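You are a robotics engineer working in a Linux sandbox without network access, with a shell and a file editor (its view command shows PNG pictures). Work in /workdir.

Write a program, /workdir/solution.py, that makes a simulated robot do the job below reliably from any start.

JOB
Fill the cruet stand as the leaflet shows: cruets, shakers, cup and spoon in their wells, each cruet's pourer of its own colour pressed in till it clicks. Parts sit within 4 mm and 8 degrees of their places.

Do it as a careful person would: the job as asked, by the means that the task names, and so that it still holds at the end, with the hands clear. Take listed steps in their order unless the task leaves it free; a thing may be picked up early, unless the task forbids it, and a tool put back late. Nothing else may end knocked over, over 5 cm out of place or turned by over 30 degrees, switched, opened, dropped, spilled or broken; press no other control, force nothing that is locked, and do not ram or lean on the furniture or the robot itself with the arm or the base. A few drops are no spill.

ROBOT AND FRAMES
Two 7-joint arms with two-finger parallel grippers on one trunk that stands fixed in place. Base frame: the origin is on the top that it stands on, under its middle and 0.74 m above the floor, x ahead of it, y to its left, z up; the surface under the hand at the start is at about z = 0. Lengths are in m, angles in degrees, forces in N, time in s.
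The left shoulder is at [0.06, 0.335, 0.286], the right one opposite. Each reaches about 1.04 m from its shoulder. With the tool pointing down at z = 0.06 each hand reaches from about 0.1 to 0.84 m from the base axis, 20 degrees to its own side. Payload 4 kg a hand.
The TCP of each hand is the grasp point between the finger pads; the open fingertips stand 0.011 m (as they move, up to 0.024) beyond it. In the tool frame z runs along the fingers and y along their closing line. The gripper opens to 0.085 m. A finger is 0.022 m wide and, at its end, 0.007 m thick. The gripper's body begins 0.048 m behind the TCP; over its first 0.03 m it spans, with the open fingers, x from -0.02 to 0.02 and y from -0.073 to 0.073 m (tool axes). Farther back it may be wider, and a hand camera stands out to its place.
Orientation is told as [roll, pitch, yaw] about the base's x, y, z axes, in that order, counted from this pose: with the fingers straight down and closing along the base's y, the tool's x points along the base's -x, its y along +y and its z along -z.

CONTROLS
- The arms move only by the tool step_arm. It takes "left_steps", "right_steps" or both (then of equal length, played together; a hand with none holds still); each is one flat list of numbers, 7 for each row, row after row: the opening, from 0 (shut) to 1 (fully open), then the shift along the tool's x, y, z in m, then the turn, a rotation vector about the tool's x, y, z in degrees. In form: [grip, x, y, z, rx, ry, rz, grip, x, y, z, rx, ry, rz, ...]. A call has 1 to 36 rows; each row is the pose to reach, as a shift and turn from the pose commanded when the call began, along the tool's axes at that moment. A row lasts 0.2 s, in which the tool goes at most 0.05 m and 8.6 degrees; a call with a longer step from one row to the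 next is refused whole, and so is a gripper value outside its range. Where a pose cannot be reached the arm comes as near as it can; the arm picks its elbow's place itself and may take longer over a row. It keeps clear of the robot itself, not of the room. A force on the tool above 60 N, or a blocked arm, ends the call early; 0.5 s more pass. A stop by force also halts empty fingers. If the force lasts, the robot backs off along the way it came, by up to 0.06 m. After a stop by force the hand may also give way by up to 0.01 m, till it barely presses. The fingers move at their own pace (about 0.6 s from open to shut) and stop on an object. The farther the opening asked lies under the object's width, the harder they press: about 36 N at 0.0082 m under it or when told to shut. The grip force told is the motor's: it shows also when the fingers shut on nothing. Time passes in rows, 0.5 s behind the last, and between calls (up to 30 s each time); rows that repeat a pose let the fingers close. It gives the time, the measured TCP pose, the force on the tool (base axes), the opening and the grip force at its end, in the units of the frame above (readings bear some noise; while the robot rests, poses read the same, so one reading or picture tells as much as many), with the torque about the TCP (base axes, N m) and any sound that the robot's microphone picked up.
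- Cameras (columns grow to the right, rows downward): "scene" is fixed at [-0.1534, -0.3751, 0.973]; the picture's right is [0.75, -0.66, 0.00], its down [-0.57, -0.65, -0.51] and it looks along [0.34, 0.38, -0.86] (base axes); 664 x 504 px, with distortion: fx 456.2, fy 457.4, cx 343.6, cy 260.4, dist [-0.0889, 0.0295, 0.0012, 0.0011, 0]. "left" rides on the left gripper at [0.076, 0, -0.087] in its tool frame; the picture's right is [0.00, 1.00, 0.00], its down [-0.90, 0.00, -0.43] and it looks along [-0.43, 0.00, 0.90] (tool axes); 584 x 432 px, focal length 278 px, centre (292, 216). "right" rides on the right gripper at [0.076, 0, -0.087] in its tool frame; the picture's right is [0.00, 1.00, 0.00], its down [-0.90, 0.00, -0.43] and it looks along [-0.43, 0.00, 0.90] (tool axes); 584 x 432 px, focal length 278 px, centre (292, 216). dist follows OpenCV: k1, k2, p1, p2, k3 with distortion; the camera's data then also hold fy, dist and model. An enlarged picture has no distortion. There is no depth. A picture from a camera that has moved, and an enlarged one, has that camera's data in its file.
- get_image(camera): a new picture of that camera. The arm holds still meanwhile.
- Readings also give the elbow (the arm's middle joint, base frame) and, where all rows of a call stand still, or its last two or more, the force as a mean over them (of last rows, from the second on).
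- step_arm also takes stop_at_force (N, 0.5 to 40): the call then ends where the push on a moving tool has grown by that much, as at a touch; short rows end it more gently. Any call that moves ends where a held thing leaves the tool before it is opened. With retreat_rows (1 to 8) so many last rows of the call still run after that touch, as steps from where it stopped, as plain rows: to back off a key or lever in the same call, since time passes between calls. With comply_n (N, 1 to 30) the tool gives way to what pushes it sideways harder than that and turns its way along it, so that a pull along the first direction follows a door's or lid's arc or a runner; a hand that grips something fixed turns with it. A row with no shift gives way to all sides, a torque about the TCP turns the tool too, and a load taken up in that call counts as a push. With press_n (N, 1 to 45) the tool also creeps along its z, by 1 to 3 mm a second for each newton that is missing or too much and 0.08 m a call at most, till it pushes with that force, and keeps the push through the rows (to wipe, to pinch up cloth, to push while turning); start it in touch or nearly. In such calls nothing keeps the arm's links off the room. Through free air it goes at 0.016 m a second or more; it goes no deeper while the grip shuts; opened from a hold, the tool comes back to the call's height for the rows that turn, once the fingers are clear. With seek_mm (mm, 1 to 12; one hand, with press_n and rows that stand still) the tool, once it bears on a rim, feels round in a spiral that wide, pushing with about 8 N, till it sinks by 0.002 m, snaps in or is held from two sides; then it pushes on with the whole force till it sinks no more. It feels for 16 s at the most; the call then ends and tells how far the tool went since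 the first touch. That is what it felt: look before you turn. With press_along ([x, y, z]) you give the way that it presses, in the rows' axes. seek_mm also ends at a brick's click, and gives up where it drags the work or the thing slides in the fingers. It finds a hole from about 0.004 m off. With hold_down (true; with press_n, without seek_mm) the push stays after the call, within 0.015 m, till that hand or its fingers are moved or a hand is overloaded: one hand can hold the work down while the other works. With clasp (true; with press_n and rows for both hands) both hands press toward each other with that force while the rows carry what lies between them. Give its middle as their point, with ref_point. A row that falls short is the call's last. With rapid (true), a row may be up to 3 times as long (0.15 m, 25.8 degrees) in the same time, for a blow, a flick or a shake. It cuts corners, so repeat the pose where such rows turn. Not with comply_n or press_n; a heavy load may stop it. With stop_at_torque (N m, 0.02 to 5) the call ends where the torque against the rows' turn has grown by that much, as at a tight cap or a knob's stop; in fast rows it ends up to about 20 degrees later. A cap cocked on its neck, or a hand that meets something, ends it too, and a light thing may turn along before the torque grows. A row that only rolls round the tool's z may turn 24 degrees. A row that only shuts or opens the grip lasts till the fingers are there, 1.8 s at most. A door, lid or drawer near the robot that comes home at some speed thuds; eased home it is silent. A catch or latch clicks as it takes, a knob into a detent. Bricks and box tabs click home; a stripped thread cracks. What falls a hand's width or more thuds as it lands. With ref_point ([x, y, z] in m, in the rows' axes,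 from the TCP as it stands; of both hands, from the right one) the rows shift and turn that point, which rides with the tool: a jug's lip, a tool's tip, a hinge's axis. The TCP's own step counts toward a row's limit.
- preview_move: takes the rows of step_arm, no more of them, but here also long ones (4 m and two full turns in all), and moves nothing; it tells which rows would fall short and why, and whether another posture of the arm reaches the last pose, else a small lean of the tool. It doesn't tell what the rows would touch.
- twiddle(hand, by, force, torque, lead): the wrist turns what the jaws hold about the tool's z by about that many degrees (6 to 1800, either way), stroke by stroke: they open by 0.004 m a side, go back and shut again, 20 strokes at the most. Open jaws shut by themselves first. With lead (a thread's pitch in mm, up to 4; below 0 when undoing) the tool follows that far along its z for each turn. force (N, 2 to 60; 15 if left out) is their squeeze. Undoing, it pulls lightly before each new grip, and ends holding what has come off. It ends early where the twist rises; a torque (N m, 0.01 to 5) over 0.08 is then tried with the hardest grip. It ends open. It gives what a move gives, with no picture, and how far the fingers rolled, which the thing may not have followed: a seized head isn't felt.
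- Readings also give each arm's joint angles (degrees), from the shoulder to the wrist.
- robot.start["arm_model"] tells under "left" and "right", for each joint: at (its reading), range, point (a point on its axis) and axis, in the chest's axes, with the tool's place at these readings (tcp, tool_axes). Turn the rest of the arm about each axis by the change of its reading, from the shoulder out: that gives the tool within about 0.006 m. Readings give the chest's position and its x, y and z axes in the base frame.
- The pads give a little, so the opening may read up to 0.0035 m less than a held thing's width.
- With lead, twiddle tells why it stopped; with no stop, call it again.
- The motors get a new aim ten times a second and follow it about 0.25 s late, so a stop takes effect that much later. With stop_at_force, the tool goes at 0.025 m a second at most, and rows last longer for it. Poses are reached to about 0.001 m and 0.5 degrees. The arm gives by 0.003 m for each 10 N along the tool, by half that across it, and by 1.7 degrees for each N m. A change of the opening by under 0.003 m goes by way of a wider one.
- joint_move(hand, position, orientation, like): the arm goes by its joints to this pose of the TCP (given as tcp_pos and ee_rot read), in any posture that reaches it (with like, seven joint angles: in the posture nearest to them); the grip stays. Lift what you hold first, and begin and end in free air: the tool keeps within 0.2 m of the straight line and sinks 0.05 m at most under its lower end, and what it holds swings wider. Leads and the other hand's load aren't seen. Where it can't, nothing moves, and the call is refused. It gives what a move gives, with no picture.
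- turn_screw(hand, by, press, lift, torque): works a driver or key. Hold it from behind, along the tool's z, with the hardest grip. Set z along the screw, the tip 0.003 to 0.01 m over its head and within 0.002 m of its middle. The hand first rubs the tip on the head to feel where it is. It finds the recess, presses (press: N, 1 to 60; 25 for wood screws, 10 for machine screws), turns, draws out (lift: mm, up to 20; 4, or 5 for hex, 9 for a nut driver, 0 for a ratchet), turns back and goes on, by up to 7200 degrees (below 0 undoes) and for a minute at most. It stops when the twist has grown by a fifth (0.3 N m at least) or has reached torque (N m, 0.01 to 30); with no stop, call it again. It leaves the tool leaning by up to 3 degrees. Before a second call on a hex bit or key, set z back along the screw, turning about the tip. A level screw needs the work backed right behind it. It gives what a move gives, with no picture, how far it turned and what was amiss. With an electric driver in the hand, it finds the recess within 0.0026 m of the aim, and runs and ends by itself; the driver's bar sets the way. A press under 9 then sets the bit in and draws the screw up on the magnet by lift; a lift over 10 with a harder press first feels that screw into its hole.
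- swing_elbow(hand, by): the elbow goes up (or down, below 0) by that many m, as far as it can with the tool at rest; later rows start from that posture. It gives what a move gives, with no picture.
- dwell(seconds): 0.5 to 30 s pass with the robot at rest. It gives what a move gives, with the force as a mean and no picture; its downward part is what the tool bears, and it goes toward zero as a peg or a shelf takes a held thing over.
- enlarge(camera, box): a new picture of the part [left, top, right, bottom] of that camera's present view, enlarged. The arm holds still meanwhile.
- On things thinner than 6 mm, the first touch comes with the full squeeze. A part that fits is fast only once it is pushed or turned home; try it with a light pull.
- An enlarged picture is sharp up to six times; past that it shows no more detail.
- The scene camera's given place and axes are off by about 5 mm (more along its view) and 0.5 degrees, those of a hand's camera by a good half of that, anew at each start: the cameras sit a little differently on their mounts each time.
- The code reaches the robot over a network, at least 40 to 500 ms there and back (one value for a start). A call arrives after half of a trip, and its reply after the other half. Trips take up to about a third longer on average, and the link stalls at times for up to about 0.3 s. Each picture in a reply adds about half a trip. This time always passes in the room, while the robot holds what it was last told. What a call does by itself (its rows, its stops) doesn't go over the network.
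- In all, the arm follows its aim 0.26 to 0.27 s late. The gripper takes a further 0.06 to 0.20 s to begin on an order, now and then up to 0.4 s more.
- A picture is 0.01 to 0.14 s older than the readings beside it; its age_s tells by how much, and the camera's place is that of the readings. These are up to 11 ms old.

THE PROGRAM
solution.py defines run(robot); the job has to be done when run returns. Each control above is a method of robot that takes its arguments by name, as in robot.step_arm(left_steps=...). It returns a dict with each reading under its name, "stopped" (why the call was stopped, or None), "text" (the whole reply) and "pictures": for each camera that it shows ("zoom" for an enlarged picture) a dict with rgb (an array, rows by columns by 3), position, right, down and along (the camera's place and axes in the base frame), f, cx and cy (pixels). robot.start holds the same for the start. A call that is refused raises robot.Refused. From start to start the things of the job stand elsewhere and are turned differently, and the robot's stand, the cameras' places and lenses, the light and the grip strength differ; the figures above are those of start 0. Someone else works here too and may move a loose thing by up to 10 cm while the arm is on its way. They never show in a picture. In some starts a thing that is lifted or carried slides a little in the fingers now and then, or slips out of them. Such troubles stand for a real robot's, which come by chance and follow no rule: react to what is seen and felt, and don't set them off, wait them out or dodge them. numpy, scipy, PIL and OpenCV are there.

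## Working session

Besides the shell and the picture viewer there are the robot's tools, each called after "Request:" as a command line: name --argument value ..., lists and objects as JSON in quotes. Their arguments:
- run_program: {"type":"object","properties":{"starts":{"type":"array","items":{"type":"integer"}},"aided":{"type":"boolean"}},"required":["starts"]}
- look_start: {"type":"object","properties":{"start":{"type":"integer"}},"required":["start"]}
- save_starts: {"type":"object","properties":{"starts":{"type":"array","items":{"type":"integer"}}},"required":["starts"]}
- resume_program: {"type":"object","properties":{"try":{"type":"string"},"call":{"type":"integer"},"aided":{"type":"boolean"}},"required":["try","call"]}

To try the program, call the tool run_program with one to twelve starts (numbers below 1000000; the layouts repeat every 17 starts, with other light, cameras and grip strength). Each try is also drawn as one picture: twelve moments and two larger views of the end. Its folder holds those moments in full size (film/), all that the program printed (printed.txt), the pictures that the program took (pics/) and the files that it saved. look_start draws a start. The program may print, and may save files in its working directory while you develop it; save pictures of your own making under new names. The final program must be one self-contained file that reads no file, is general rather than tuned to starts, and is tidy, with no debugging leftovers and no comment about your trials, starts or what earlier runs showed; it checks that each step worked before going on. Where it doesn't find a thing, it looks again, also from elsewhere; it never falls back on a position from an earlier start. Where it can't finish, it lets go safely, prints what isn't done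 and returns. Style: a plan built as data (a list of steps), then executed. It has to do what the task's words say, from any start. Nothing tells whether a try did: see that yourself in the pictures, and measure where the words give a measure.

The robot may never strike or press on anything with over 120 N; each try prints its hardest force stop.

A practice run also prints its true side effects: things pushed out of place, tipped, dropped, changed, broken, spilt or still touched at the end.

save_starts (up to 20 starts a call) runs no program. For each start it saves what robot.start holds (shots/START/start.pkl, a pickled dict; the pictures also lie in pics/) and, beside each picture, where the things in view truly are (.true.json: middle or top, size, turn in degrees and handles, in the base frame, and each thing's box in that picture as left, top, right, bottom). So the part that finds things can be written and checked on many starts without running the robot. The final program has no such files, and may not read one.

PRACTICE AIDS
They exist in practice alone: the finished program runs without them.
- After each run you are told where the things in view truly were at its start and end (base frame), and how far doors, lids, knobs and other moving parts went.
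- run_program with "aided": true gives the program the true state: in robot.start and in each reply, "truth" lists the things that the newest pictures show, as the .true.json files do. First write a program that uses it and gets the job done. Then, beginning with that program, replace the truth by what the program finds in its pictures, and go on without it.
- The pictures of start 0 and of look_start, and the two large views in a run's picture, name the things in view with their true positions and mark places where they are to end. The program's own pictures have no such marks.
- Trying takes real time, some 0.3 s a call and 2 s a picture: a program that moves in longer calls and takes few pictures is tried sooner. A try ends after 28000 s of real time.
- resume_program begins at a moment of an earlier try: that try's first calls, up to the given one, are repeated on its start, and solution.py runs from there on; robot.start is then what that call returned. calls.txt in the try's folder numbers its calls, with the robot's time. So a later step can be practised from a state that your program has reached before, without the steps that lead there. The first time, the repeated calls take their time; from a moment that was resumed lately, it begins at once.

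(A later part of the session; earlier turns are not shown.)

Request:
run_program --starts '[75,76,77,78,79,80,81,82,83,84,85,86]' --aided false

```text
start 75: the program ran to its end; ended at 1602 s after 993 calls; force stops 0; side effects: none; picture: runs/028_start75/film.png
truly, at the start (base frame, m): cruet stand middle [0.308, -0.05, 0.019], turned -90.0 degrees; oil cruet middle [0.322, 0.376, 0.071], turned -121.0 degrees; balsamic cruet middle [0.558, 0.319, 0.022], turned -88.0 degrees; lemon cruet middle [0.206, 0.342, 0.059], turned 25.0 degrees; syrup cruet middle [0.453, 0.398, 0.071], turned -167.0 degrees; steel mixing cup middle [0.388, -0.488, 0.033], turned 177.0 degrees; steel tablespoon middle [0.332, -0.369, 0.016], turned 146.0 degrees; salt shaker middle [0.301, 0.116, 0.034], turned -176.0 degrees; pepper shaker middle [0.172, 0.167, 0.018], turned -85.0 degrees; green pourer middle [0.194, -0.028, 0.029], turned -140.0 degrees; purple pourer middle [0.456, 0.01, 0.029], turned 173.0 degrees; yellow pourer middle [0.438, -0.195, 0.029], turned -117.0 degrees; orange pourer middle [0.389, -0.356, 0.041], turned 40.0 degrees; leaflet middle [0.613, -0.071, 0.133], turned -93.0 degrees; drying board middle [0.347, -0.335, 0.018], turned -92.0 degrees; bamboo board middle [0.359, 0.272, 0.006], turned -86.0 degrees
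truly, at the end (base frame, m): cruet stand middle [0.308, -0.05, 0.019], turned -90.0 degrees; oil cruet middle [0.35, 0.05, 0.073], turned -92.0 degrees; balsamic cruet middle [0.351, -0.017, 0.073], turned -89.0 degrees; lemon cruet middle [0.349, -0.084, 0.073], turned -89.0 degrees; syrup cruet middle [0.351, -0.15, 0.073], turned -89.0 degrees; steel mixing cup middle [0.272, 0.043, 0.042], turned -32.0 degrees; steel tablespoon middle [0.287, -0.025, 0.081], turned -90.0 degrees; salt shaker middle [0.279, -0.086, 0.049], turned 73.0 degrees; pepper shaker middle [0.279, -0.152, 0.049], turned -7.0 degrees; green pourer middle [0.35, 0.05, 0.147], turned 113.0 degrees; purple pourer middle [0.351, -0.017, 0.147], turned 130.0 degrees; yellow pourer middle [0.349, -0.084, 0.147], turned 3.0 degrees; orange pourer middle [0.351, -0.15, 0.147], turned -2.0 degrees
the balsamic cruet slipped out of the fingers
The cruet stand is filled.

start 76: the program ran to its end; ended at 2086 s after 1408 calls; force stops 0; side effects: none; picture: runs/028_start76/film.png
truly, at the start (base frame, m): cruet stand middle [0.192, -0.132, 0.019], turned 171.0 degrees; oil cruet middle [0.435, 0.116, 0.071], turned 64.0 degrees; balsamic cruet middle [0.421, -0.05, 0.059], turned -3.0 degrees; lemon cruet middle [0.205, 0.255, 0.059], turned -59.0 degrees; syrup cruet middle [0.176, 0.022, 0.059], turned 128.0 degrees; steel mixing cup middle [0.469, -0.537, 0.04], turned 7.0 degrees; steel tablespoon middle [0.256, -0.536, 0.024], turned -147.0 degrees; salt shaker middle [0.309, 0.309, 0.035], turned -53.0 degrees; pepper shaker middle [0.262, 0.061, 0.047], turned 22.0 degrees; green pourer middle [0.417, -0.427, 0.041], turned 105.0 degrees; purple pourer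 middle [0.442, -0.258, 0.029], turned -103.0 degrees; yellow pourer middle [0.192, -0.351, 0.029], turned 59.0 degrees; orange pourer middle [0.385, -0.509, 0.041], turned -162.0 degrees; drying board middle [0.369, -0.49, 0.018], turned -92.0 degrees; leaflet middle [0.625, -0.118, 0.133], turned -89.0 degrees; bamboo board middle [0.364, 0.143, 0.006], turned -85.0 degrees
truly, at the end (base frame, m): cruet stand middle [0.192, -0.132, 0.019], turned 171.0 degrees; oil cruet middle [0.285, -0.188, 0.073], turned 166.0 degrees; balsamic cruet middle [0.218, -0.178, 0.073], turned 172.0 degrees; lemon cruet middle [0.151, -0.167, 0.073], turned 171.0 degrees; syrup cruet middle [0.087, -0.157, 0.073], turned 172.0 degrees; steel mixing cup middle [0.29, -0.11, 0.042], turned 178.0 degrees; steel tablespoon middle [0.22, -0.115, 0.08], turned 171.0 degrees; salt shaker middle [0.161, -0.097, 0.049], turned -153.0 degrees; pepper shaker middle [0.098, -0.087, 0.049], turned 13.0 degrees; green pourer middle [0.285, -0.188, 0.147], turned 155.0 degrees; purple pourer middle [0.218, -0.178, 0.147], turned -50.0 degrees; yellow pourer middle [0.151, -0.167, 0.147], turned 128.0 degrees; orange pourer middle [0.087, -0.157, 0.147], turned -156.0 degrees
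the salt shaker may have been moved
The cruet stand is filled.

start 77: the program ran to its end; ended at 165 s after 103 calls; force stops 0; side effects: none; picture: runs/028_start77/film.png
truly, at the start (base frame, m): cruet stand middle [0.235, 0.022, 0.019], turned -91.0 degrees; oil cruet middle [0.316, 0.474, 0.059], turned 79.0 degrees; balsamic cruet middle [0.343, 0.39, 0.071], turned 67.0 degrees; lemon cruet middle [0.293, 0.203, 0.071], turned 114.0 degrees; syrup cruet middle [0.42, 0.122, 0.059], turned 10.0 degrees; steel mixing cup middle [0.285, -0.209, 0.04], turned 16.0 degrees; steel tablespoon middle [0.419, -0.207, 0.015], turned -166.0 degrees; salt shaker middle [0.156, 0.225, 0.035], turned 167.0 degrees; pepper shaker middle [0.48, 0.325, 0.017], turned -87.0 degrees; green pourer middle [0.22, -0.453, 0.029], turned -127.0 degrees; purple pourer middle [0.276, -0.356, 0.025], turned 91.0 degrees; yellow pourer middle [0.15, -0.374, 0.029], turned -99.0 degrees; orange pourer middle [0.385, -0.485, 0.013], turned -1.0 degrees; leaflet middle [0.567, 0.019, 0.133], turned -90.0 degrees; drying board middle [0.306, -0.287, 0.018], turned -90.0 degrees
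truly, at the end (base frame, m): cruet stand middle [0.235, 0.022, 0.019], turned -91.0 degrees; oil cruet middle [0.316, 0.474, 0.059], turned 79.0 degrees; balsamic cruet middle [0.343, 0.39, 0.071], turned 67.0 degrees; lemon cruet middle [0.293, 0.203, 0.071], turned 114.0 degrees; syrup cruet middle [0.42, 0.122, 0.059], turned 10.0 degrees; steel mixing cup middle [0.285, -0.209, 0.04], turned 16.0 degrees; steel tablespoon middle [0.419, -0.207, 0.015], turned -166.0 degrees; salt shaker middle [0.156, 0.225, 0.035], turned 167.0 degrees; pepper shaker middle [0.48, 0.325, 0.017], turned -87.0 degrees; green pourer middle [0.22, -0.453, 0.029], turned -127.0 degrees; purple pourer middle [0.276, -0.356, 0.025], turned 91.0 degrees; yellow pourer middle [0.15, -0.374, 0.029], turned -99.0 degrees; orange pourer middle [0.385, -0.485, 0.013], turned -1.0 degrees
the stand and its leaflet are not to be found
Not done: the oil cruet is not in its place; the balsamic cruet is not in its place; the lemon cruet is not in its place; the syrup cruet is not in its place; the green pourer is not in its place; the purple pourer is not in its place; the yellow pourer is not in its place; the orange pourer is not in its place; the salt shaker is not in its place; the pepper shaker is not in its place; the cup is not in its place; the spoon is not in its place.

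start 78: the program ran to its end; ended at 1458 s after 920 calls; force stops 0; side effects: none; picture: runs/028_start78/film.png
truly, at the start (base frame, m): cruet stand middle [0.21, 0.084, 0.019], turned -172.0 degrees; oil cruet middle [0.393, 0.437, 0.071], turned 83.0 degrees; balsamic cruet middle [0.471, 0.149, 0.059], turned -10.0 degrees; lemon cruet middle [0.399, 0.197, 0.059], turned 169.0 degrees; syrup cruet middle [0.432, 0.308, 0.071], turned 115.0 degrees; steel mixing cup middle [0.207, -0.321, 0.033], turned 165.0 degrees; steel tablespoon middle [0.414, -0.15, 0.014], turned 175.0 degrees; salt shaker middle [0.43, 0.518, 0.035], turned 62.0 degrees; pepper shaker middle [0.469, 0.453, 0.047], turned -4.0 degrees; green pourer middle [0.398, -0.25, 0.041], turned 59.0 degrees; purple pourer middle [0.456, -0.173, 0.041], turned 25.0 degrees; yellow pourer middle [0.225, -0.401, 0.029], turned 5.0 degrees; orange pourer middle [0.324, -0.316, 0.041], turned 84.0 degrees; drying board middle [0.356, -0.237, 0.018], turned -90.0 degrees; leaflet middle [0.621, 0.099, 0.133], turned -93.0 degrees; bamboo board middle [0.356, 0.353, 0.006], turned -90.0 degrees
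truly, at the end (base frame, m): cruet stand middle [0.21, 0.084, 0.019], turned -172.0 degrees; oil cruet middle [0.315, 0.057, 0.073], turned -172.0 degrees; balsamic cruet middle [0.25, 0.048, 0.073], turned -172.0 degrees; lemon cruet middle [0.182, 0.038, 0.073], turned -173.0 degrees; syrup cruet middle [0.118, 0.029, 0.073], turned -171.0 degrees; steel mixing cup middle [0.299, 0.133, 0.042], turned 176.0 degrees; steel tablespoon middle [0.234, 0.11, 0.081], turned -172.0 degrees; salt shaker middle [0.17, 0.109, 0.049], turned 24.0 degrees; pepper shaker middle [0.106, 0.101, 0.049], turned -86.0 degrees; green pourer middle [0.315, 0.057, 0.147], turned -68.0 degrees; purple pourer middle [0.25, 0.048, 0.147], turned 107.0 degrees; yellow pourer middle [0.182, 0.038, 0.147], turned -153.0 degrees; orange pourer middle [0.118, 0.029, 0.147], turned 137.0 degrees
the spoon may have been moved
The cruet stand is filled.

start 79: the program ran to its end; ended at 1768 s after 1077 calls; force stops 0; side effects: none; picture: runs/028_start79/film.png
truly, at the start (base frame, m): cruet stand middle [0.287, -0.059, 0.019], turned -90.0 degrees; oil cruet middle [0.452, -0.035, 0.059], turned 156.0 degrees; balsamic cruet middle [0.332, 0.194, 0.071], turned 101.0 degrees; lemon cruet middle [0.355, 0.471, 0.022], turned 172.0 degrees; syrup cruet middle [0.414, 0.239, 0.071], turned 98.0 degrees; steel mixing cup middle [0.345, -0.272, 0.04], turned 58.0 degrees; steel tablespoon middle [0.127, -0.237, 0.004], turned 92.0 degrees; salt shaker middle [0.176, 0.357, 0.017], turned 80.0 degrees; pepper shaker middle [0.46, 0.062, 0.035], turned -167.0 degrees; green pourer middle [0.29, -0.483, 0.029], turned 146.0 degrees; purple pourer middle [0.47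, -0.15, 0.029], turned -55.0 degrees; yellow pourer middle [0.199, -0.436, 0.029], turned 162.0 degrees; orange pourer middle [0.221, -0.251, 0.029], turned 73.0 degrees; leaflet middle [0.613, -0.022, 0.133], turned -90.0 degrees; drying board middle [0.356, -0.337, 0.018], turned -90.0 degrees; bamboo board middle [0.334, 0.257, 0.006], turned -99.0 degrees
truly, at the end (base frame, m): cruet stand middle [0.287, -0.059, 0.019], turned -90.0 degrees; oil cruet middle [0.328, 0.042, 0.073], turned -91.0 degrees; balsamic cruet middle [0.328, -0.026, 0.073], turned -90.0 degrees; lemon cruet middle [0.328, -0.092, 0.073], turned -89.0 degrees; syrup cruet middle [0.328, -0.16, 0.073], turned -89.0 degrees; steel mixing cup middle [0.251, 0.034, 0.042], turned 163.0 degrees; steel tablespoon middle [0.265, -0.032, 0.081], turned -88.0 degrees; salt shaker middle [0.258, -0.095, 0.049], turned -58.0 degrees; pepper shaker middle [0.257, -0.158, 0.049], turned -167.0 degrees; green pourer middle [0.328, 0.042, 0.147], turned 99.0 degrees; purple pourer middle [0.328, -0.026, 0.147], turned -100.0 degrees; yellow pourer middle [0.328, -0.092, 0.147], turned 148.0 degrees; orange pourer middle [0.328, -0.16, 0.147], turned -61.0 degrees
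the salt shaker may have been moved
The cruet stand is filled.

start 80: the program ran to its end; ended at 1609 s after 982 calls; force stops 0; side effects: none; picture: runs/028_start80/film.png
truly, at the start (base frame, m): cruet stand middle [0.316, -0.042, 0.019], turned -90.0 degrees; oil cruet middle [0.57, 0.293, 0.022], turned 85.0 degrees; balsamic cruet middle [0.183, 0.25, 0.059], turned 122.0 degrees; lemon cruet middle [0.448, 0.227, 0.071], turned 100.0 degrees; syrup cruet middle [0.27, 0.213, 0.071], turned 104.0 degrees; steel mixing cup middle [0.441, -0.344, 0.04], turned 83.0 degrees; steel tablespoon middle [0.4, -0.098, 0.039], turned 61.0 degrees; salt shaker middle [0.238, 0.428, 0.035], turned 45.0 degrees; pepper shaker middle [0.24, 0.326, 0.047], turned -132.0 degrees; green pourer middle [0.324, -0.451, 0.041], turned -155.0 degrees; purple pourer middle [0.467, -0.035, 0.029], turned -131.0 degrees; yellow pourer middle [0.211, -0.132, 0.029], turned 110.0 degrees; orange pourer middle [0.445, -0.253, 0.029], turned -97.0 degrees; leaflet middle [0.61, -0.032, 0.133], turned -89.0 degrees; drying board middle [0.348, -0.374, 0.018], turned -100.0 degrees; bamboo board middle [0.361, 0.237, 0.006], turned -90.0 degrees
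truly, at the end (base frame, m): cruet stand middle [0.316, -0.042, 0.019], turned -90.0 degrees; oil cruet middle [0.358, 0.057, 0.073], turned -91.0 degrees; balsamic cruet middle [0.357, -0.009, 0.073], turned -88.0 degrees; lemon cruet middle [0.357, -0.076, 0.073], turned -91.0 degrees; syrup cruet middle [0.359, -0.142, 0.073], turned -90.0 degrees; steel mixing cup middle [0.281, 0.051, 0.042], turned 174.0 degrees; steel tablespoon middle [0.294, -0.015, 0.081], turned -90.0 degrees; salt shaker middle [0.287, -0.079, 0.049], turned 165.0 degrees; pepper shaker middle [0.286, -0.141, 0.049], turned 18.0 degrees; green pourer middle [0.358, 0.057, 0.147], turned 160.0 degrees; purple pourer middle [0.357, -0.009, 0.147], turned -175.0 degrees; yellow pourer middle [0.357, -0.076, 0.147], turned -102.0 degrees; orange pourer middle [0.359, -0.142, 0.147], turned -155.0 degrees
the spoon may have been moved
The cruet stand is filled.

start 81: the program ran to its end; ended at 1723 s after 1033 calls; force stops 0; side effects: none; picture: runs/028_start81/film.png
truly, at the start (base frame, m): cruet stand middle [0.287, -0.031, 0.019], turned -94.0 degrees; balsamic cruet middle [0.197, 0.353, 0.059], turned -113.0 degrees; lemon cruet middle [0.562, 0.264, 0.022], turned -90.0 degrees; syrup cruet middle [0.352, 0.422, 0.059], turned 96.0 degrees; steel mixing cup middle [0.178, -0.228, 0.028], turned -36.0 degrees; steel tablespoon middle [0.227, -0.448, 0.007], turned -144.0 degrees; salt shaker middle [0.434, 0.397, 0.035], turned -171.0 degrees; pepper shaker middle [0.357, 0.156, 0.047], turned 105.0 degrees; green pourer middle [0.306, -0.514, 0.029], turned 58.0 degrees; purple pourer middle [0.426, -0.044, 0.029], turned -107.0 degrees; yellow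 pourer middle [0.396, -0.292, 0.041], turned -114.0 degrees; orange pourer middle [0.489, -0.308, 0.029], turned -75.0 degrees; leaflet middle [0.609, -0.029, 0.133], turned -87.0 degrees; drying board middle [0.356, -0.337, 0.018], turned -90.0 degrees
truly, at the end (base frame, m): cruet stand middle [0.287, -0.031, 0.019], turned -94.0 degrees; oil cruet middle [0.338, 0.066, 0.073], turned -94.0 degrees; balsamic cruet middle [0.332, 0.0, 0.073], turned -94.0 degrees; lemon cruet middle [0.325, -0.067, 0.073], turned -95.0 degrees; syrup cruet middle [0.322, -0.135, 0.073], turned -95.0 degrees; steel mixing cup middle [0.258, 0.064, 0.042], turned -27.0 degrees; steel tablespoon middle [0.267, -0.003, 0.081], turned -94.0 degrees; salt shaker middle [0.256, -0.064, 0.049], turned -70.0 degrees; pepper shaker middle [0.251, -0.129, 0.049], turned 86.0 degrees; green pourer middle [0.338, 0.066, 0.147], turned 39.0 degrees; purple pourer middle [0.332, 0.0, 0.147], turned -156.0 degrees; yellow pourer middle [0.325, -0.067, 0.147], turned 30.0 degrees; orange pourer middle [0.322, -0.135, 0.147], turned -79.0 degrees
The cruet stand is filled.

start 82: the program ran to its end; ended at 1686 s after 1089 calls; force stops 0; side effects: none; picture: runs/028_start82/film.png
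truly, at the start (base frame, m): cruet stand middle [0.235, 0.111, 0.019], turned -87.0 degrees; oil cruet middle [0.351, 0.381, 0.071], turned 152.0 degrees; balsamic cruet middle [0.275, 0.589, 0.059], turned -76.0 degrees; lemon cruet middle [0.52, 0.604, 0.022], turned -2.0 degrees; syrup cruet middle [0.453, 0.248, 0.059], turned 0.0 degrees; steel mixing cup middle [0.199, -0.317, 0.028], turned -129.0 degrees; steel tablespoon middle [0.464, -0.236, 0.008], turned -55.0 degrees; salt shaker middle [0.168, 0.379, 0.017], turned -89.0 degrees; pepper shaker middle [0.344, 0.466, 0.047], turned -45.0 degrees; green pourer middle [0.204, -0.084, 0.029], turned 133.0 degrees; purple pourer middle [0.424, -0.33, 0.029], turned -171.0 degrees; yellow pourer middle [0.398, -0.206, 0.041], turned -141.0 degrees; orange pourer middle [0.466, -0.108, 0.041], turned -124.0 degrees; drying board middle [0.356, -0.187, 0.018], turned -90.0 degrees; leaflet middle [0.626, 0.119, 0.133], turned -89.0 degrees; bamboo board middle [0.356, 0.403, 0.006], turned -90.0 degrees
truly, at the end (base frame, m): cruet stand middle [0.235, 0.111, 0.019], turned -87.0 degrees; oil cruet middle [0.271, 0.213, 0.073], turned -87.0 degrees; balsamic cruet middle [0.275, 0.148, 0.073], turned -90.0 degrees; lemon cruet middle [0.278, 0.08, 0.073], turned -85.0 degrees; syrup cruet middle [0.282, 0.012, 0.073], turned -89.0 degrees; steel mixing cup middle [0.194, 0.204, 0.042], turned 68.0 degrees; steel tablespoon middle [0.212, 0.137, 0.081], turned -87.0 degrees; salt shaker middle [0.208, 0.073, 0.049], turned 143.0 degrees; pepper shaker middle [0.211, 0.009, 0.049], turned 66.0 degrees; green pourer middle [0.271, 0.213, 0.147], turned -148.0 degrees; purple pourer middle [0.275, 0.148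, 0.147], turned -20.0 degrees; yellow pourer middle [0.278, 0.08, 0.147], turned 13.0 degrees; orange pourer middle [0.282, 0.012, 0.147], turned -169.0 degrees
the lemon cruet slipped out of the fingers
the salt shaker may have been moved
The cruet stand is filled.

start 83: the program ran to its end; ended at 1358 s after 833 calls; force stops 0; side effects: none; picture: runs/028_start83/film.png
truly, at the start (base frame, m): cruet stand middle [0.245, 0.163, 0.019], turned 74.0 degrees; oil cruet middle [0.446, 0.524, 0.071], turned 14.0 degrees; balsamic cruet middle [0.376, 0.557, 0.071], turned 29.0 degrees; lemon cruet middle [0.185, 0.36, 0.059], turned 124.0 degrees; syrup cruet middle [0.47, 0.442, 0.071], turned 51.0 degrees; steel mixing cup middle [0.467, -0.166, 0.04], turned 125.0 degrees; steel tablespoon middle [0.371, -0.095, 0.016], turned 121.0 degrees; salt shaker middle [0.211, 0.513, 0.035], turned -54.0 degrees; pepper shaker middle [0.4, 0.273, 0.035], turned 129.0 degrees; green pourer middle [0.395, -0.276, 0.041], turned -96.0 degrees; purple pourer middle [0.474, -0.269, 0.041], turned -180.0 degrees; yellow pourer middle [0.451, -0.013, 0.029], turned -51.0 degrees; orange pourer middle [0.214, -0.149, 0.029], turned 45.0 degrees; leaflet middle [0.608, 0.132, 0.133], turned -88.0 degrees; drying board middle [0.35, -0.156, 0.018], turned -86.0 degrees; bamboo board middle [0.356, 0.453, 0.006], turned -90.0 degrees
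truly, at the end (base frame, m): cruet stand middle [0.245, 0.163, 0.019], turned 73.0 degrees; oil cruet middle [0.176, 0.079, 0.073], turned 74.0 degrees; balsamic cruet middle [0.196, 0.143, 0.073], turned 75.0 degrees; lemon cruet middle [0.214, 0.208, 0.073], turned 74.0 degrees; syrup cruet middle [0.233, 0.271, 0.073], turned 73.0 degrees; steel mixing cup middle [0.252, 0.062, 0.042], turned -159.0 degrees; steel tablespoon middle [0.258, 0.132, 0.081], turned 73.0 degrees; salt shaker middle [0.284, 0.189, 0.049], turned -125.0 degrees; pepper shaker middle [0.301, 0.25, 0.049], turned 67.0 degrees; green pourer middle [0.176, 0.079, 0.147], turned -126.0 degrees; purple pourer middle [0.196, 0.143, 0.147], turned -103.0 degrees; yellow pourer middle [0.214, 0.208, 0.147], turned 52.0 degrees; orange pourer middle [0.233, 0.271, 0.147], turned 162.0 degrees
The cruet stand is filled.

start 84: the program ran to its end; ended at 1542 s after 1027 calls; force stops 0; side effects: none; picture: runs/028_start84/film.png
truly, at the start (base frame, m): cruet stand middle [0.31, -0.008, 0.019], turned -20.0 degrees; oil cruet middle [0.329, 0.3, 0.071], turned 72.0 degrees; balsamic cruet middle [0.198, 0.312, 0.059], turned -16.0 degrees; lemon cruet middle [0.465, 0.455, 0.022], turned 1.0 degrees; syrup cruet middle [0.267, 0.201, 0.071], turned 91.0 degrees; steel mixing cup middle [0.255, -0.485, 0.028], turned -7.0 degrees; steel tablespoon middle [0.407, -0.493, 0.004], turned -112.0 degrees; salt shaker middle [0.248, 0.431, 0.035], turned 106.0 degrees; pepper shaker middle [0.32, 0.431, 0.017], turned -1.0 degrees; purple pourer middle [0.169, -0.253, 0.013], turned -99.0 degrees; yellow pourer middle [0.323, -0.251, 0.041], turned 78.0 degrees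; orange pourer middle [0.338, -0.169, 0.029], turned 73.0 degrees; leaflet middle [0.615, -0.07, 0.133], turned -92.0 degrees; drying board middle [0.346, -0.335, 0.018], turned -95.0 degrees; bamboo board middle [0.367, 0.254, 0.006], turned -89.0 degrees
truly, at the end (base frame, m): cruet stand middle [0.31, -0.008, 0.019], turned -20.0 degrees; oil cruet middle [0.23, 0.065, 0.073], turned -19.0 degrees; balsamic cruet middle [0.293, 0.043, 0.073], turned -19.0 degrees; lemon cruet middle [0.355, 0.02, 0.073], turned -21.0 degrees; syrup cruet middle [0.418, -0.002, 0.073], turned -19.0 degrees; steel mixing cup middle [0.21, -0.01, 0.042], turned -163.0 degrees; steel tablespoon middle [0.277, -0.02, 0.081], turned -20.0 degrees; salt shaker middle [0.334, -0.048, 0.049], turned -93.0 degrees; pepper shaker middle [0.393, -0.071, 0.049], turned -21.0 degrees; green pourer middle [0.23, 0.065, 0.147], turned -54.0 degrees; purple pourer middle [0.293, 0.043, 0.147], turned 16.0 degrees; yellow pourer middle [0.355, 0.02, 0.147], turned 12.0 degrees; orange pourer middle [0.418, -0.002, 0.147], turned 54.0 degrees
The cruet stand is filled.

start 85: the program ran to its end; ended at 1467 s after 963 calls; force stops 0; side effects: none; picture: runs/028_start85/film.png
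truly, at the start (base frame, m): cruet stand middle [0.322, 0.069, 0.019], turned -93.0 degrees; oil cruet middle [0.457, 0.241, 0.071], turned 36.0 degrees; balsamic cruet middle [0.39, 0.538, 0.059], turned 90.0 degrees; lemon cruet middle [0.2, 0.432, 0.059], turned 12.0 degrees; syrup cruet middle [0.262, 0.269, 0.071], turned -105.0 degrees; steel mixing cup middle [0.193, -0.181, 0.028], turned -32.0 degrees; steel tablespoon middle [0.288, -0.117, 0.024], turned 104.0 degrees; salt shaker middle [0.306, 0.335, 0.047], turned 127.0 degrees; pepper shaker middle [0.181, 0.206, 0.035], turned -59.0 degrees; green pourer middle [0.205, -0.346, 0.029], turned 59.0 degrees; purple pourer middle [0.488, -0.341, 0.041], turned -26.0 degrees; yellow pourer middle [0.2, -0.262, 0.029], turned 152.0 degrees; orange pourer middle [0.442, -0.252, 0.041], turned 15.0 degrees; drying board middle [0.372, -0.238, 0.018], turned -90.0 degrees; leaflet middle [0.62, 0.042, 0.133], turned -92.0 degrees; bamboo board middle [0.359, 0.361, 0.006], turned -90.0 degrees
truly, at the end (base frame, m): cruet stand middle [0.322, 0.069, 0.019], turned -93.0 degrees; oil cruet middle [0.369, 0.168, 0.073], turned -96.0 degrees; balsamic cruet middle [0.365, 0.1, 0.073], turned -92.0 degrees; lemon cruet middle [0.362, 0.034, 0.073], turned -92.0 degrees; syrup cruet middle [0.359, -0.034, 0.073], turned -92.0 degrees; steel mixing cup middle [0.291, 0.164, 0.042], turned 12.0 degrees; steel tablespoon middle [0.302, 0.095, 0.081], turned -93.0 degrees; salt shaker middle [0.291, 0.034, 0.049], turned -116.0 degrees; pepper shaker middle [0.287, -0.029, 0.049], turned -78.0 degrees; green pourer middle [0.369, 0.168, 0.147], turned -126.0 degrees; purple pourer middle [0.365, 0.1, 0.147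], turned 33.0 degrees; yellow pourer middle [0.362, 0.034, 0.147], turned 121.0 degrees; orange pourer middle [0.359, -0.034, 0.147], turned -32.0 degrees
the cup may have been moved
The cruet stand is filled.

start 86: the program ran to its end; ended at 2071 s after 1133 calls; force stops 0; side effects: none; picture: runs/028_start86/film.png
truly, at the start (base frame, m): cruet stand middle [0.277, -0.098, 0.019], turned 2.0 degrees; oil cruet middle [0.289, 0.386, 0.059], turned -101.0 degrees; balsamic cruet middle [0.246, 0.464, 0.022], turned -134.0 degrees; lemon cruet middle [0.14, 0.165, 0.022], turned 92.0 degrees; syrup cruet middle [0.415, 0.348, 0.059], turned 166.0 degrees; steel mixing cup middle [0.459, -0.266, 0.04], turned -154.0 degrees; steel tablespoon middle [0.32, -0.506, 0.012], turned 3.0 degrees; salt shaker middle [0.28, 0.12, 0.047], turned -151.0 degrees; pepper shaker middle [0.436, 0.175, 0.047], turned -93.0 degrees; green pourer middle [0.42, -0.552, 0.029], turned -10.0 degrees; purple pourer middle [0.223, -0.541, 0.029], turned -117.0 degrees; yellow pourer middle [0.349, -0.272, 0.025], turned -92.0 degrees; orange pourer middle [0.368, -0.295, 0.041], turned -51.0 degrees; leaflet middle [0.63, -0.084, 0.133], turned -89.0 degrees; drying board middle [0.354, -0.375, 0.018], turned -89.0 degrees; bamboo board middle [0.359, 0.199, 0.006], turned -90.0 degrees
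truly, at the end (base frame, m): cruet stand middle [0.277, -0.098, 0.019], turned 2.0 degrees; oil cruet middle [0.175, -0.06, 0.073], turned 0.0 degrees; balsamic cruet middle [0.243, -0.058, 0.073], turned 2.0 degrees; lemon cruet middle [0.311, -0.055, 0.073], turned 3.0 degrees; syrup cruet middle [0.378, -0.053, 0.073], turned 4.0 degrees; steel mixing cup middle [0.185, -0.136, 0.042], turned 134.0 degrees; steel tablespoon middle [0.253, -0.121, 0.081], turned 2.0 degrees; salt shaker middle [0.313, -0.126, 0.049], turned -146.0 degrees; pepper shaker middle [0.379, -0.125, 0.049], turned 164.0 degrees; green pourer middle [0.175, -0.06, 0.147], turned -128.0 degrees; purple pourer middle [0.243, -0.058, 0.147], turned 52.0 degrees; yellow pourer middle [0.311, -0.055, 0.147], turned 60.0 degrees; orange pourer middle [0.378, -0.053, 0.147], turned -120.0 degrees
the spoon slipped out of the fingers
no way to hand the spoon over
the spoon slipped out of the fingers
The cruet stand is filled.
```

```bash
cd /workdir && ls runs/028_start77 runs/028_start77/pics | head -60; cat runs/028_start77/printed.txt; cat runs/028_start77/calls.txt | cut -c1-150 | head -120
```

```text
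runs/028_start77:
calls.txt
film
film.png
pics
printed.txt
solution.py

runs/028_start77/pics:
000_left.json
000_left.png
000_right.json
000_right.png
000_scene.json
000_scene.png
012_left.json
012_left.png
015_left.json
015_left.png
021_left.json
021_left.png
025_left.json
025_left.png
033_right.json
033_right.png
037_right.json
037_right.png
042_right.json
042_right.png
047_right.json
047_right.png
051_right.json
051_right.png
054_right.json
054_right.png
060_right.json
060_right.png
063_right.json
063_right.png
071_left.json
071_left.png
076_left.json
076_left.png
081_left.json
081_left.png
086_left.json
086_left.png
090_left.json
090_left.png
093_left.json
093_left.png
098_left.json
098_left.png
103_left.json
103_left.png
112_right.json
112_right.png
116_right.json
116_right.png
120_right.json
the stand and its leaflet are not to be found
Not done: the oil cruet is not in its place; the balsamic cruet is not in its place; the lemon cruet is not in its place; the syrup cruet is not in its place; the green pourer is not in its place; the purple pourer is not in its place; the yellow pourer is not in its place; the orange pourer is not in its place; the salt shaker is not in its place; the pepper shaker is not in its place; the cup is not in its place; the spoon is not in its place.
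1 3.0 s joint_move
2 6.0 s joint_move
3 9.1 s joint_move
4 10.3 s dwell
5 13.1 s joint_move
6 15.8 s joint_move
7 18.5 s joint_move
8 19.6 s dwell
9 19.8 s get_image
10 22.3 s joint_move
11 23.4 s dwell
12 23.6 s get_image
13 26.5 s joint_move
14 29.2 s joint_move
15 30.3 s dwell
16 30.5 s get_image
17 33.5 s joint_move
18 34.6 s dwell
19 34.9 s get_image
20 37.2 s joint_move
21 39.4 s joint_move
22 41.8 s joint_move
23 43.0 s dwell
24 45.1 s joint_move
25 46.3 s dwell
26 46.4 s get_image
27 48.9 s joint_move
28 50.1 s dwell
29 50.2 s get_image
30 52.6 s joint_move
31 54.8 s joint_move
32 56.0 s dwell
33 56.1 s get_image
34 58.1 s joint_move
35 60.0 s joint_move
36 61.2 s dwell
37 61.4 s get_image
38 65.3 s joint_move
39 66.5 s dwell
40 66.6 s get_image
41 69.0 s joint_move
42 70.2 s dwell
43 70.3 s get_image
44 72.5 s joint_move
45 74.6 s joint_move
46 75.8 s dwell
47 75.9 s get_image
48 78.5 s joint_move
49 79.7 s dwell
50 79.8 s get_image
51 82.8 s joint_move
52 85.5 s joint_move
53 86.7 s dwell
54 89.0 s joint_move
55 90.2 s dwell
56 90.3 s get_image
57 92.4 s joint_move
58 94.4 s joint_move
59 95.6 s dwell
60 95.7 s get_image
61 98.3 s joint_move
62 100.6 s joint_move
63 101.8 s dwell
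64 102.0 s get_image
65 104.2 s joint_move
66 106.2 s joint_move
67 107.4 s dwell
68 107.5 s get_image
69 111.7 s joint_move
70 112.8 s dwell
71 113.0 s get_image
72 115.5 s joint_move
73 116.7 s dwell
74 116.8 s get_image
75 119.6 s joint_move
76 122.2 s joint_move
77 123.4 s dwell
78 123.5 s get_image
79 125.6 s joint_move
80 127.7 s joint_move
81 128.8 s dwell
82 129.0 s get_image
83 131.7 s joint_move
84 134.3 s joint_move
85 136.9 s joint_move
86 138.1 s dwell
87 140.3 s joint_move
88 142.4 s joint_move
89 143.6 s dwell
90 143.7 s get_image
91 146.4 s joint_move
92 147.5 s dwell
93 147.7 s get_image
94 149.8 s joint_move
95 152.0 s joint_move
96 153.1 s dwell
97 153.3 s get_image
98 155.4 s joint_move
99 157.3 s joint_move
100 158.5 s dwell
101 158.6 s get_image
102 164.2 s joint_move
103 165.3 s dwell
```

View /workdir/runs/028_start77/film.png

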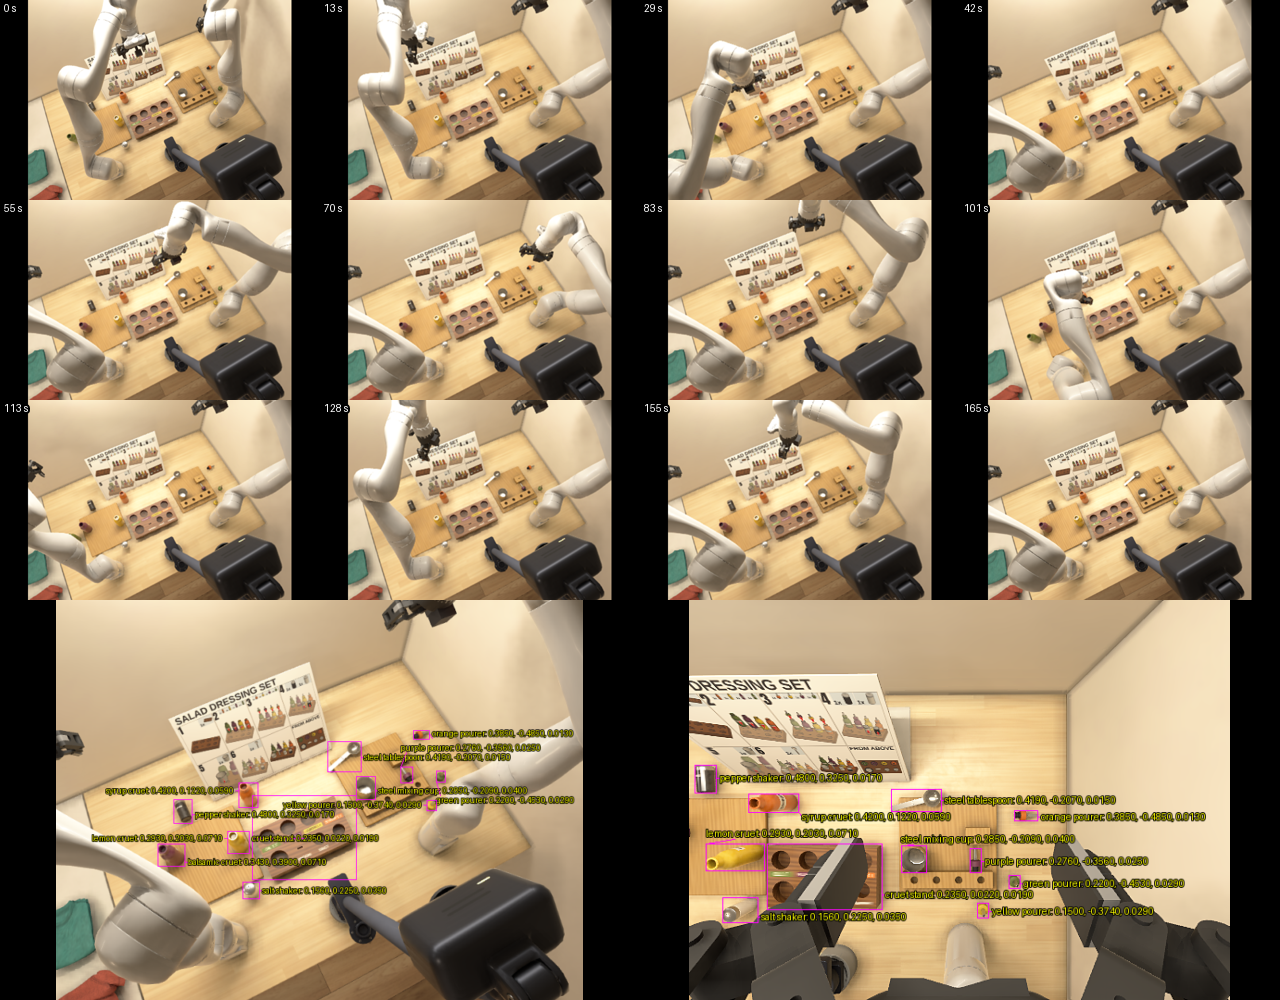

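```bash
cd /workdir && wc -l dev/p*.py && grep -n "not to be found" dev/p*.py && grep -n "^def \|^class " dev/p2* dev/p3* dev/p4*
```

```text
   102 dev/p1_base.py
   191 dev/p2_shapes.py
   142 dev/p3_arm.py
   224 dev/p4_vision.py
   374 dev/p5_find.py
   372 dev/p6_move.py
   305 dev/p7_plan.py
   685 dev/p8_job.py
    62 dev/phys1_body.py
  2457 total
dev/p8_job.py:278:        raise Mishap(f"the {name} is not to be found")
dev/p8_job.py:582:            raise Mishap("the stand and its leaflet are not to be found")
dev/p2_shapes.py:7:def ring(count):
dev/p2_shapes.py:11:def circle(x, y, z, radius, side=1):
dev/p2_shapes.py:16:def line(a, b, out, spacing=8):
dev/p2_shapes.py:23:def rectangle(x0, x1, y0, y1, z, spacing=8):
dev/p2_shapes.py:28:def patch(places, normals):
dev/p2_shapes.py:32:def disc(z, radius):
dev/p2_shapes.py:36:def moved(pose, marks):
dev/p2_shapes.py:43:def beyond(*gaps):
dev/p2_shapes.py:49:class Shape:
dev/p2_shapes.py:64:class Blocks(Shape):
dev/p2_shapes.py:87:class Easel(Shape):
dev/p2_shapes.py:104:class Round(Shape):
dev/p2_shapes.py:147:class Spoon(Shape):
dev/p3_arm.py:14:def fingertip(width):
dev/p3_arm.py:19:def finger_capsules(width):
dev/p3_arm.py:37:def placed(pose, capsules):
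dev/p3_arm.py:41:def beads(capsules):
dev/p3_arm.py:51:def hand_capsules(width):
dev/p3_arm.py:55:def hand_beads(width):
dev/p3_arm.py:60:class Kinematics:
dev/p4_vision.py:5:class Thing:
dev/p4_vision.py:43:def colour(rgb):
dev/p4_vision.py:48:def tone_cells(rgb):
dev/p4_vision.py:53:class Lens:
dev/p4_vision.py:82:def sample(image, pixels):
dev/p4_vision.py:89:class View:
dev/p4_vision.py:180:def fit(thing, views, freedom, reaches, others=(), lens=None):
dev/p4_vision.py:222:def leeway(shift, lift, tilt, yaw):
```

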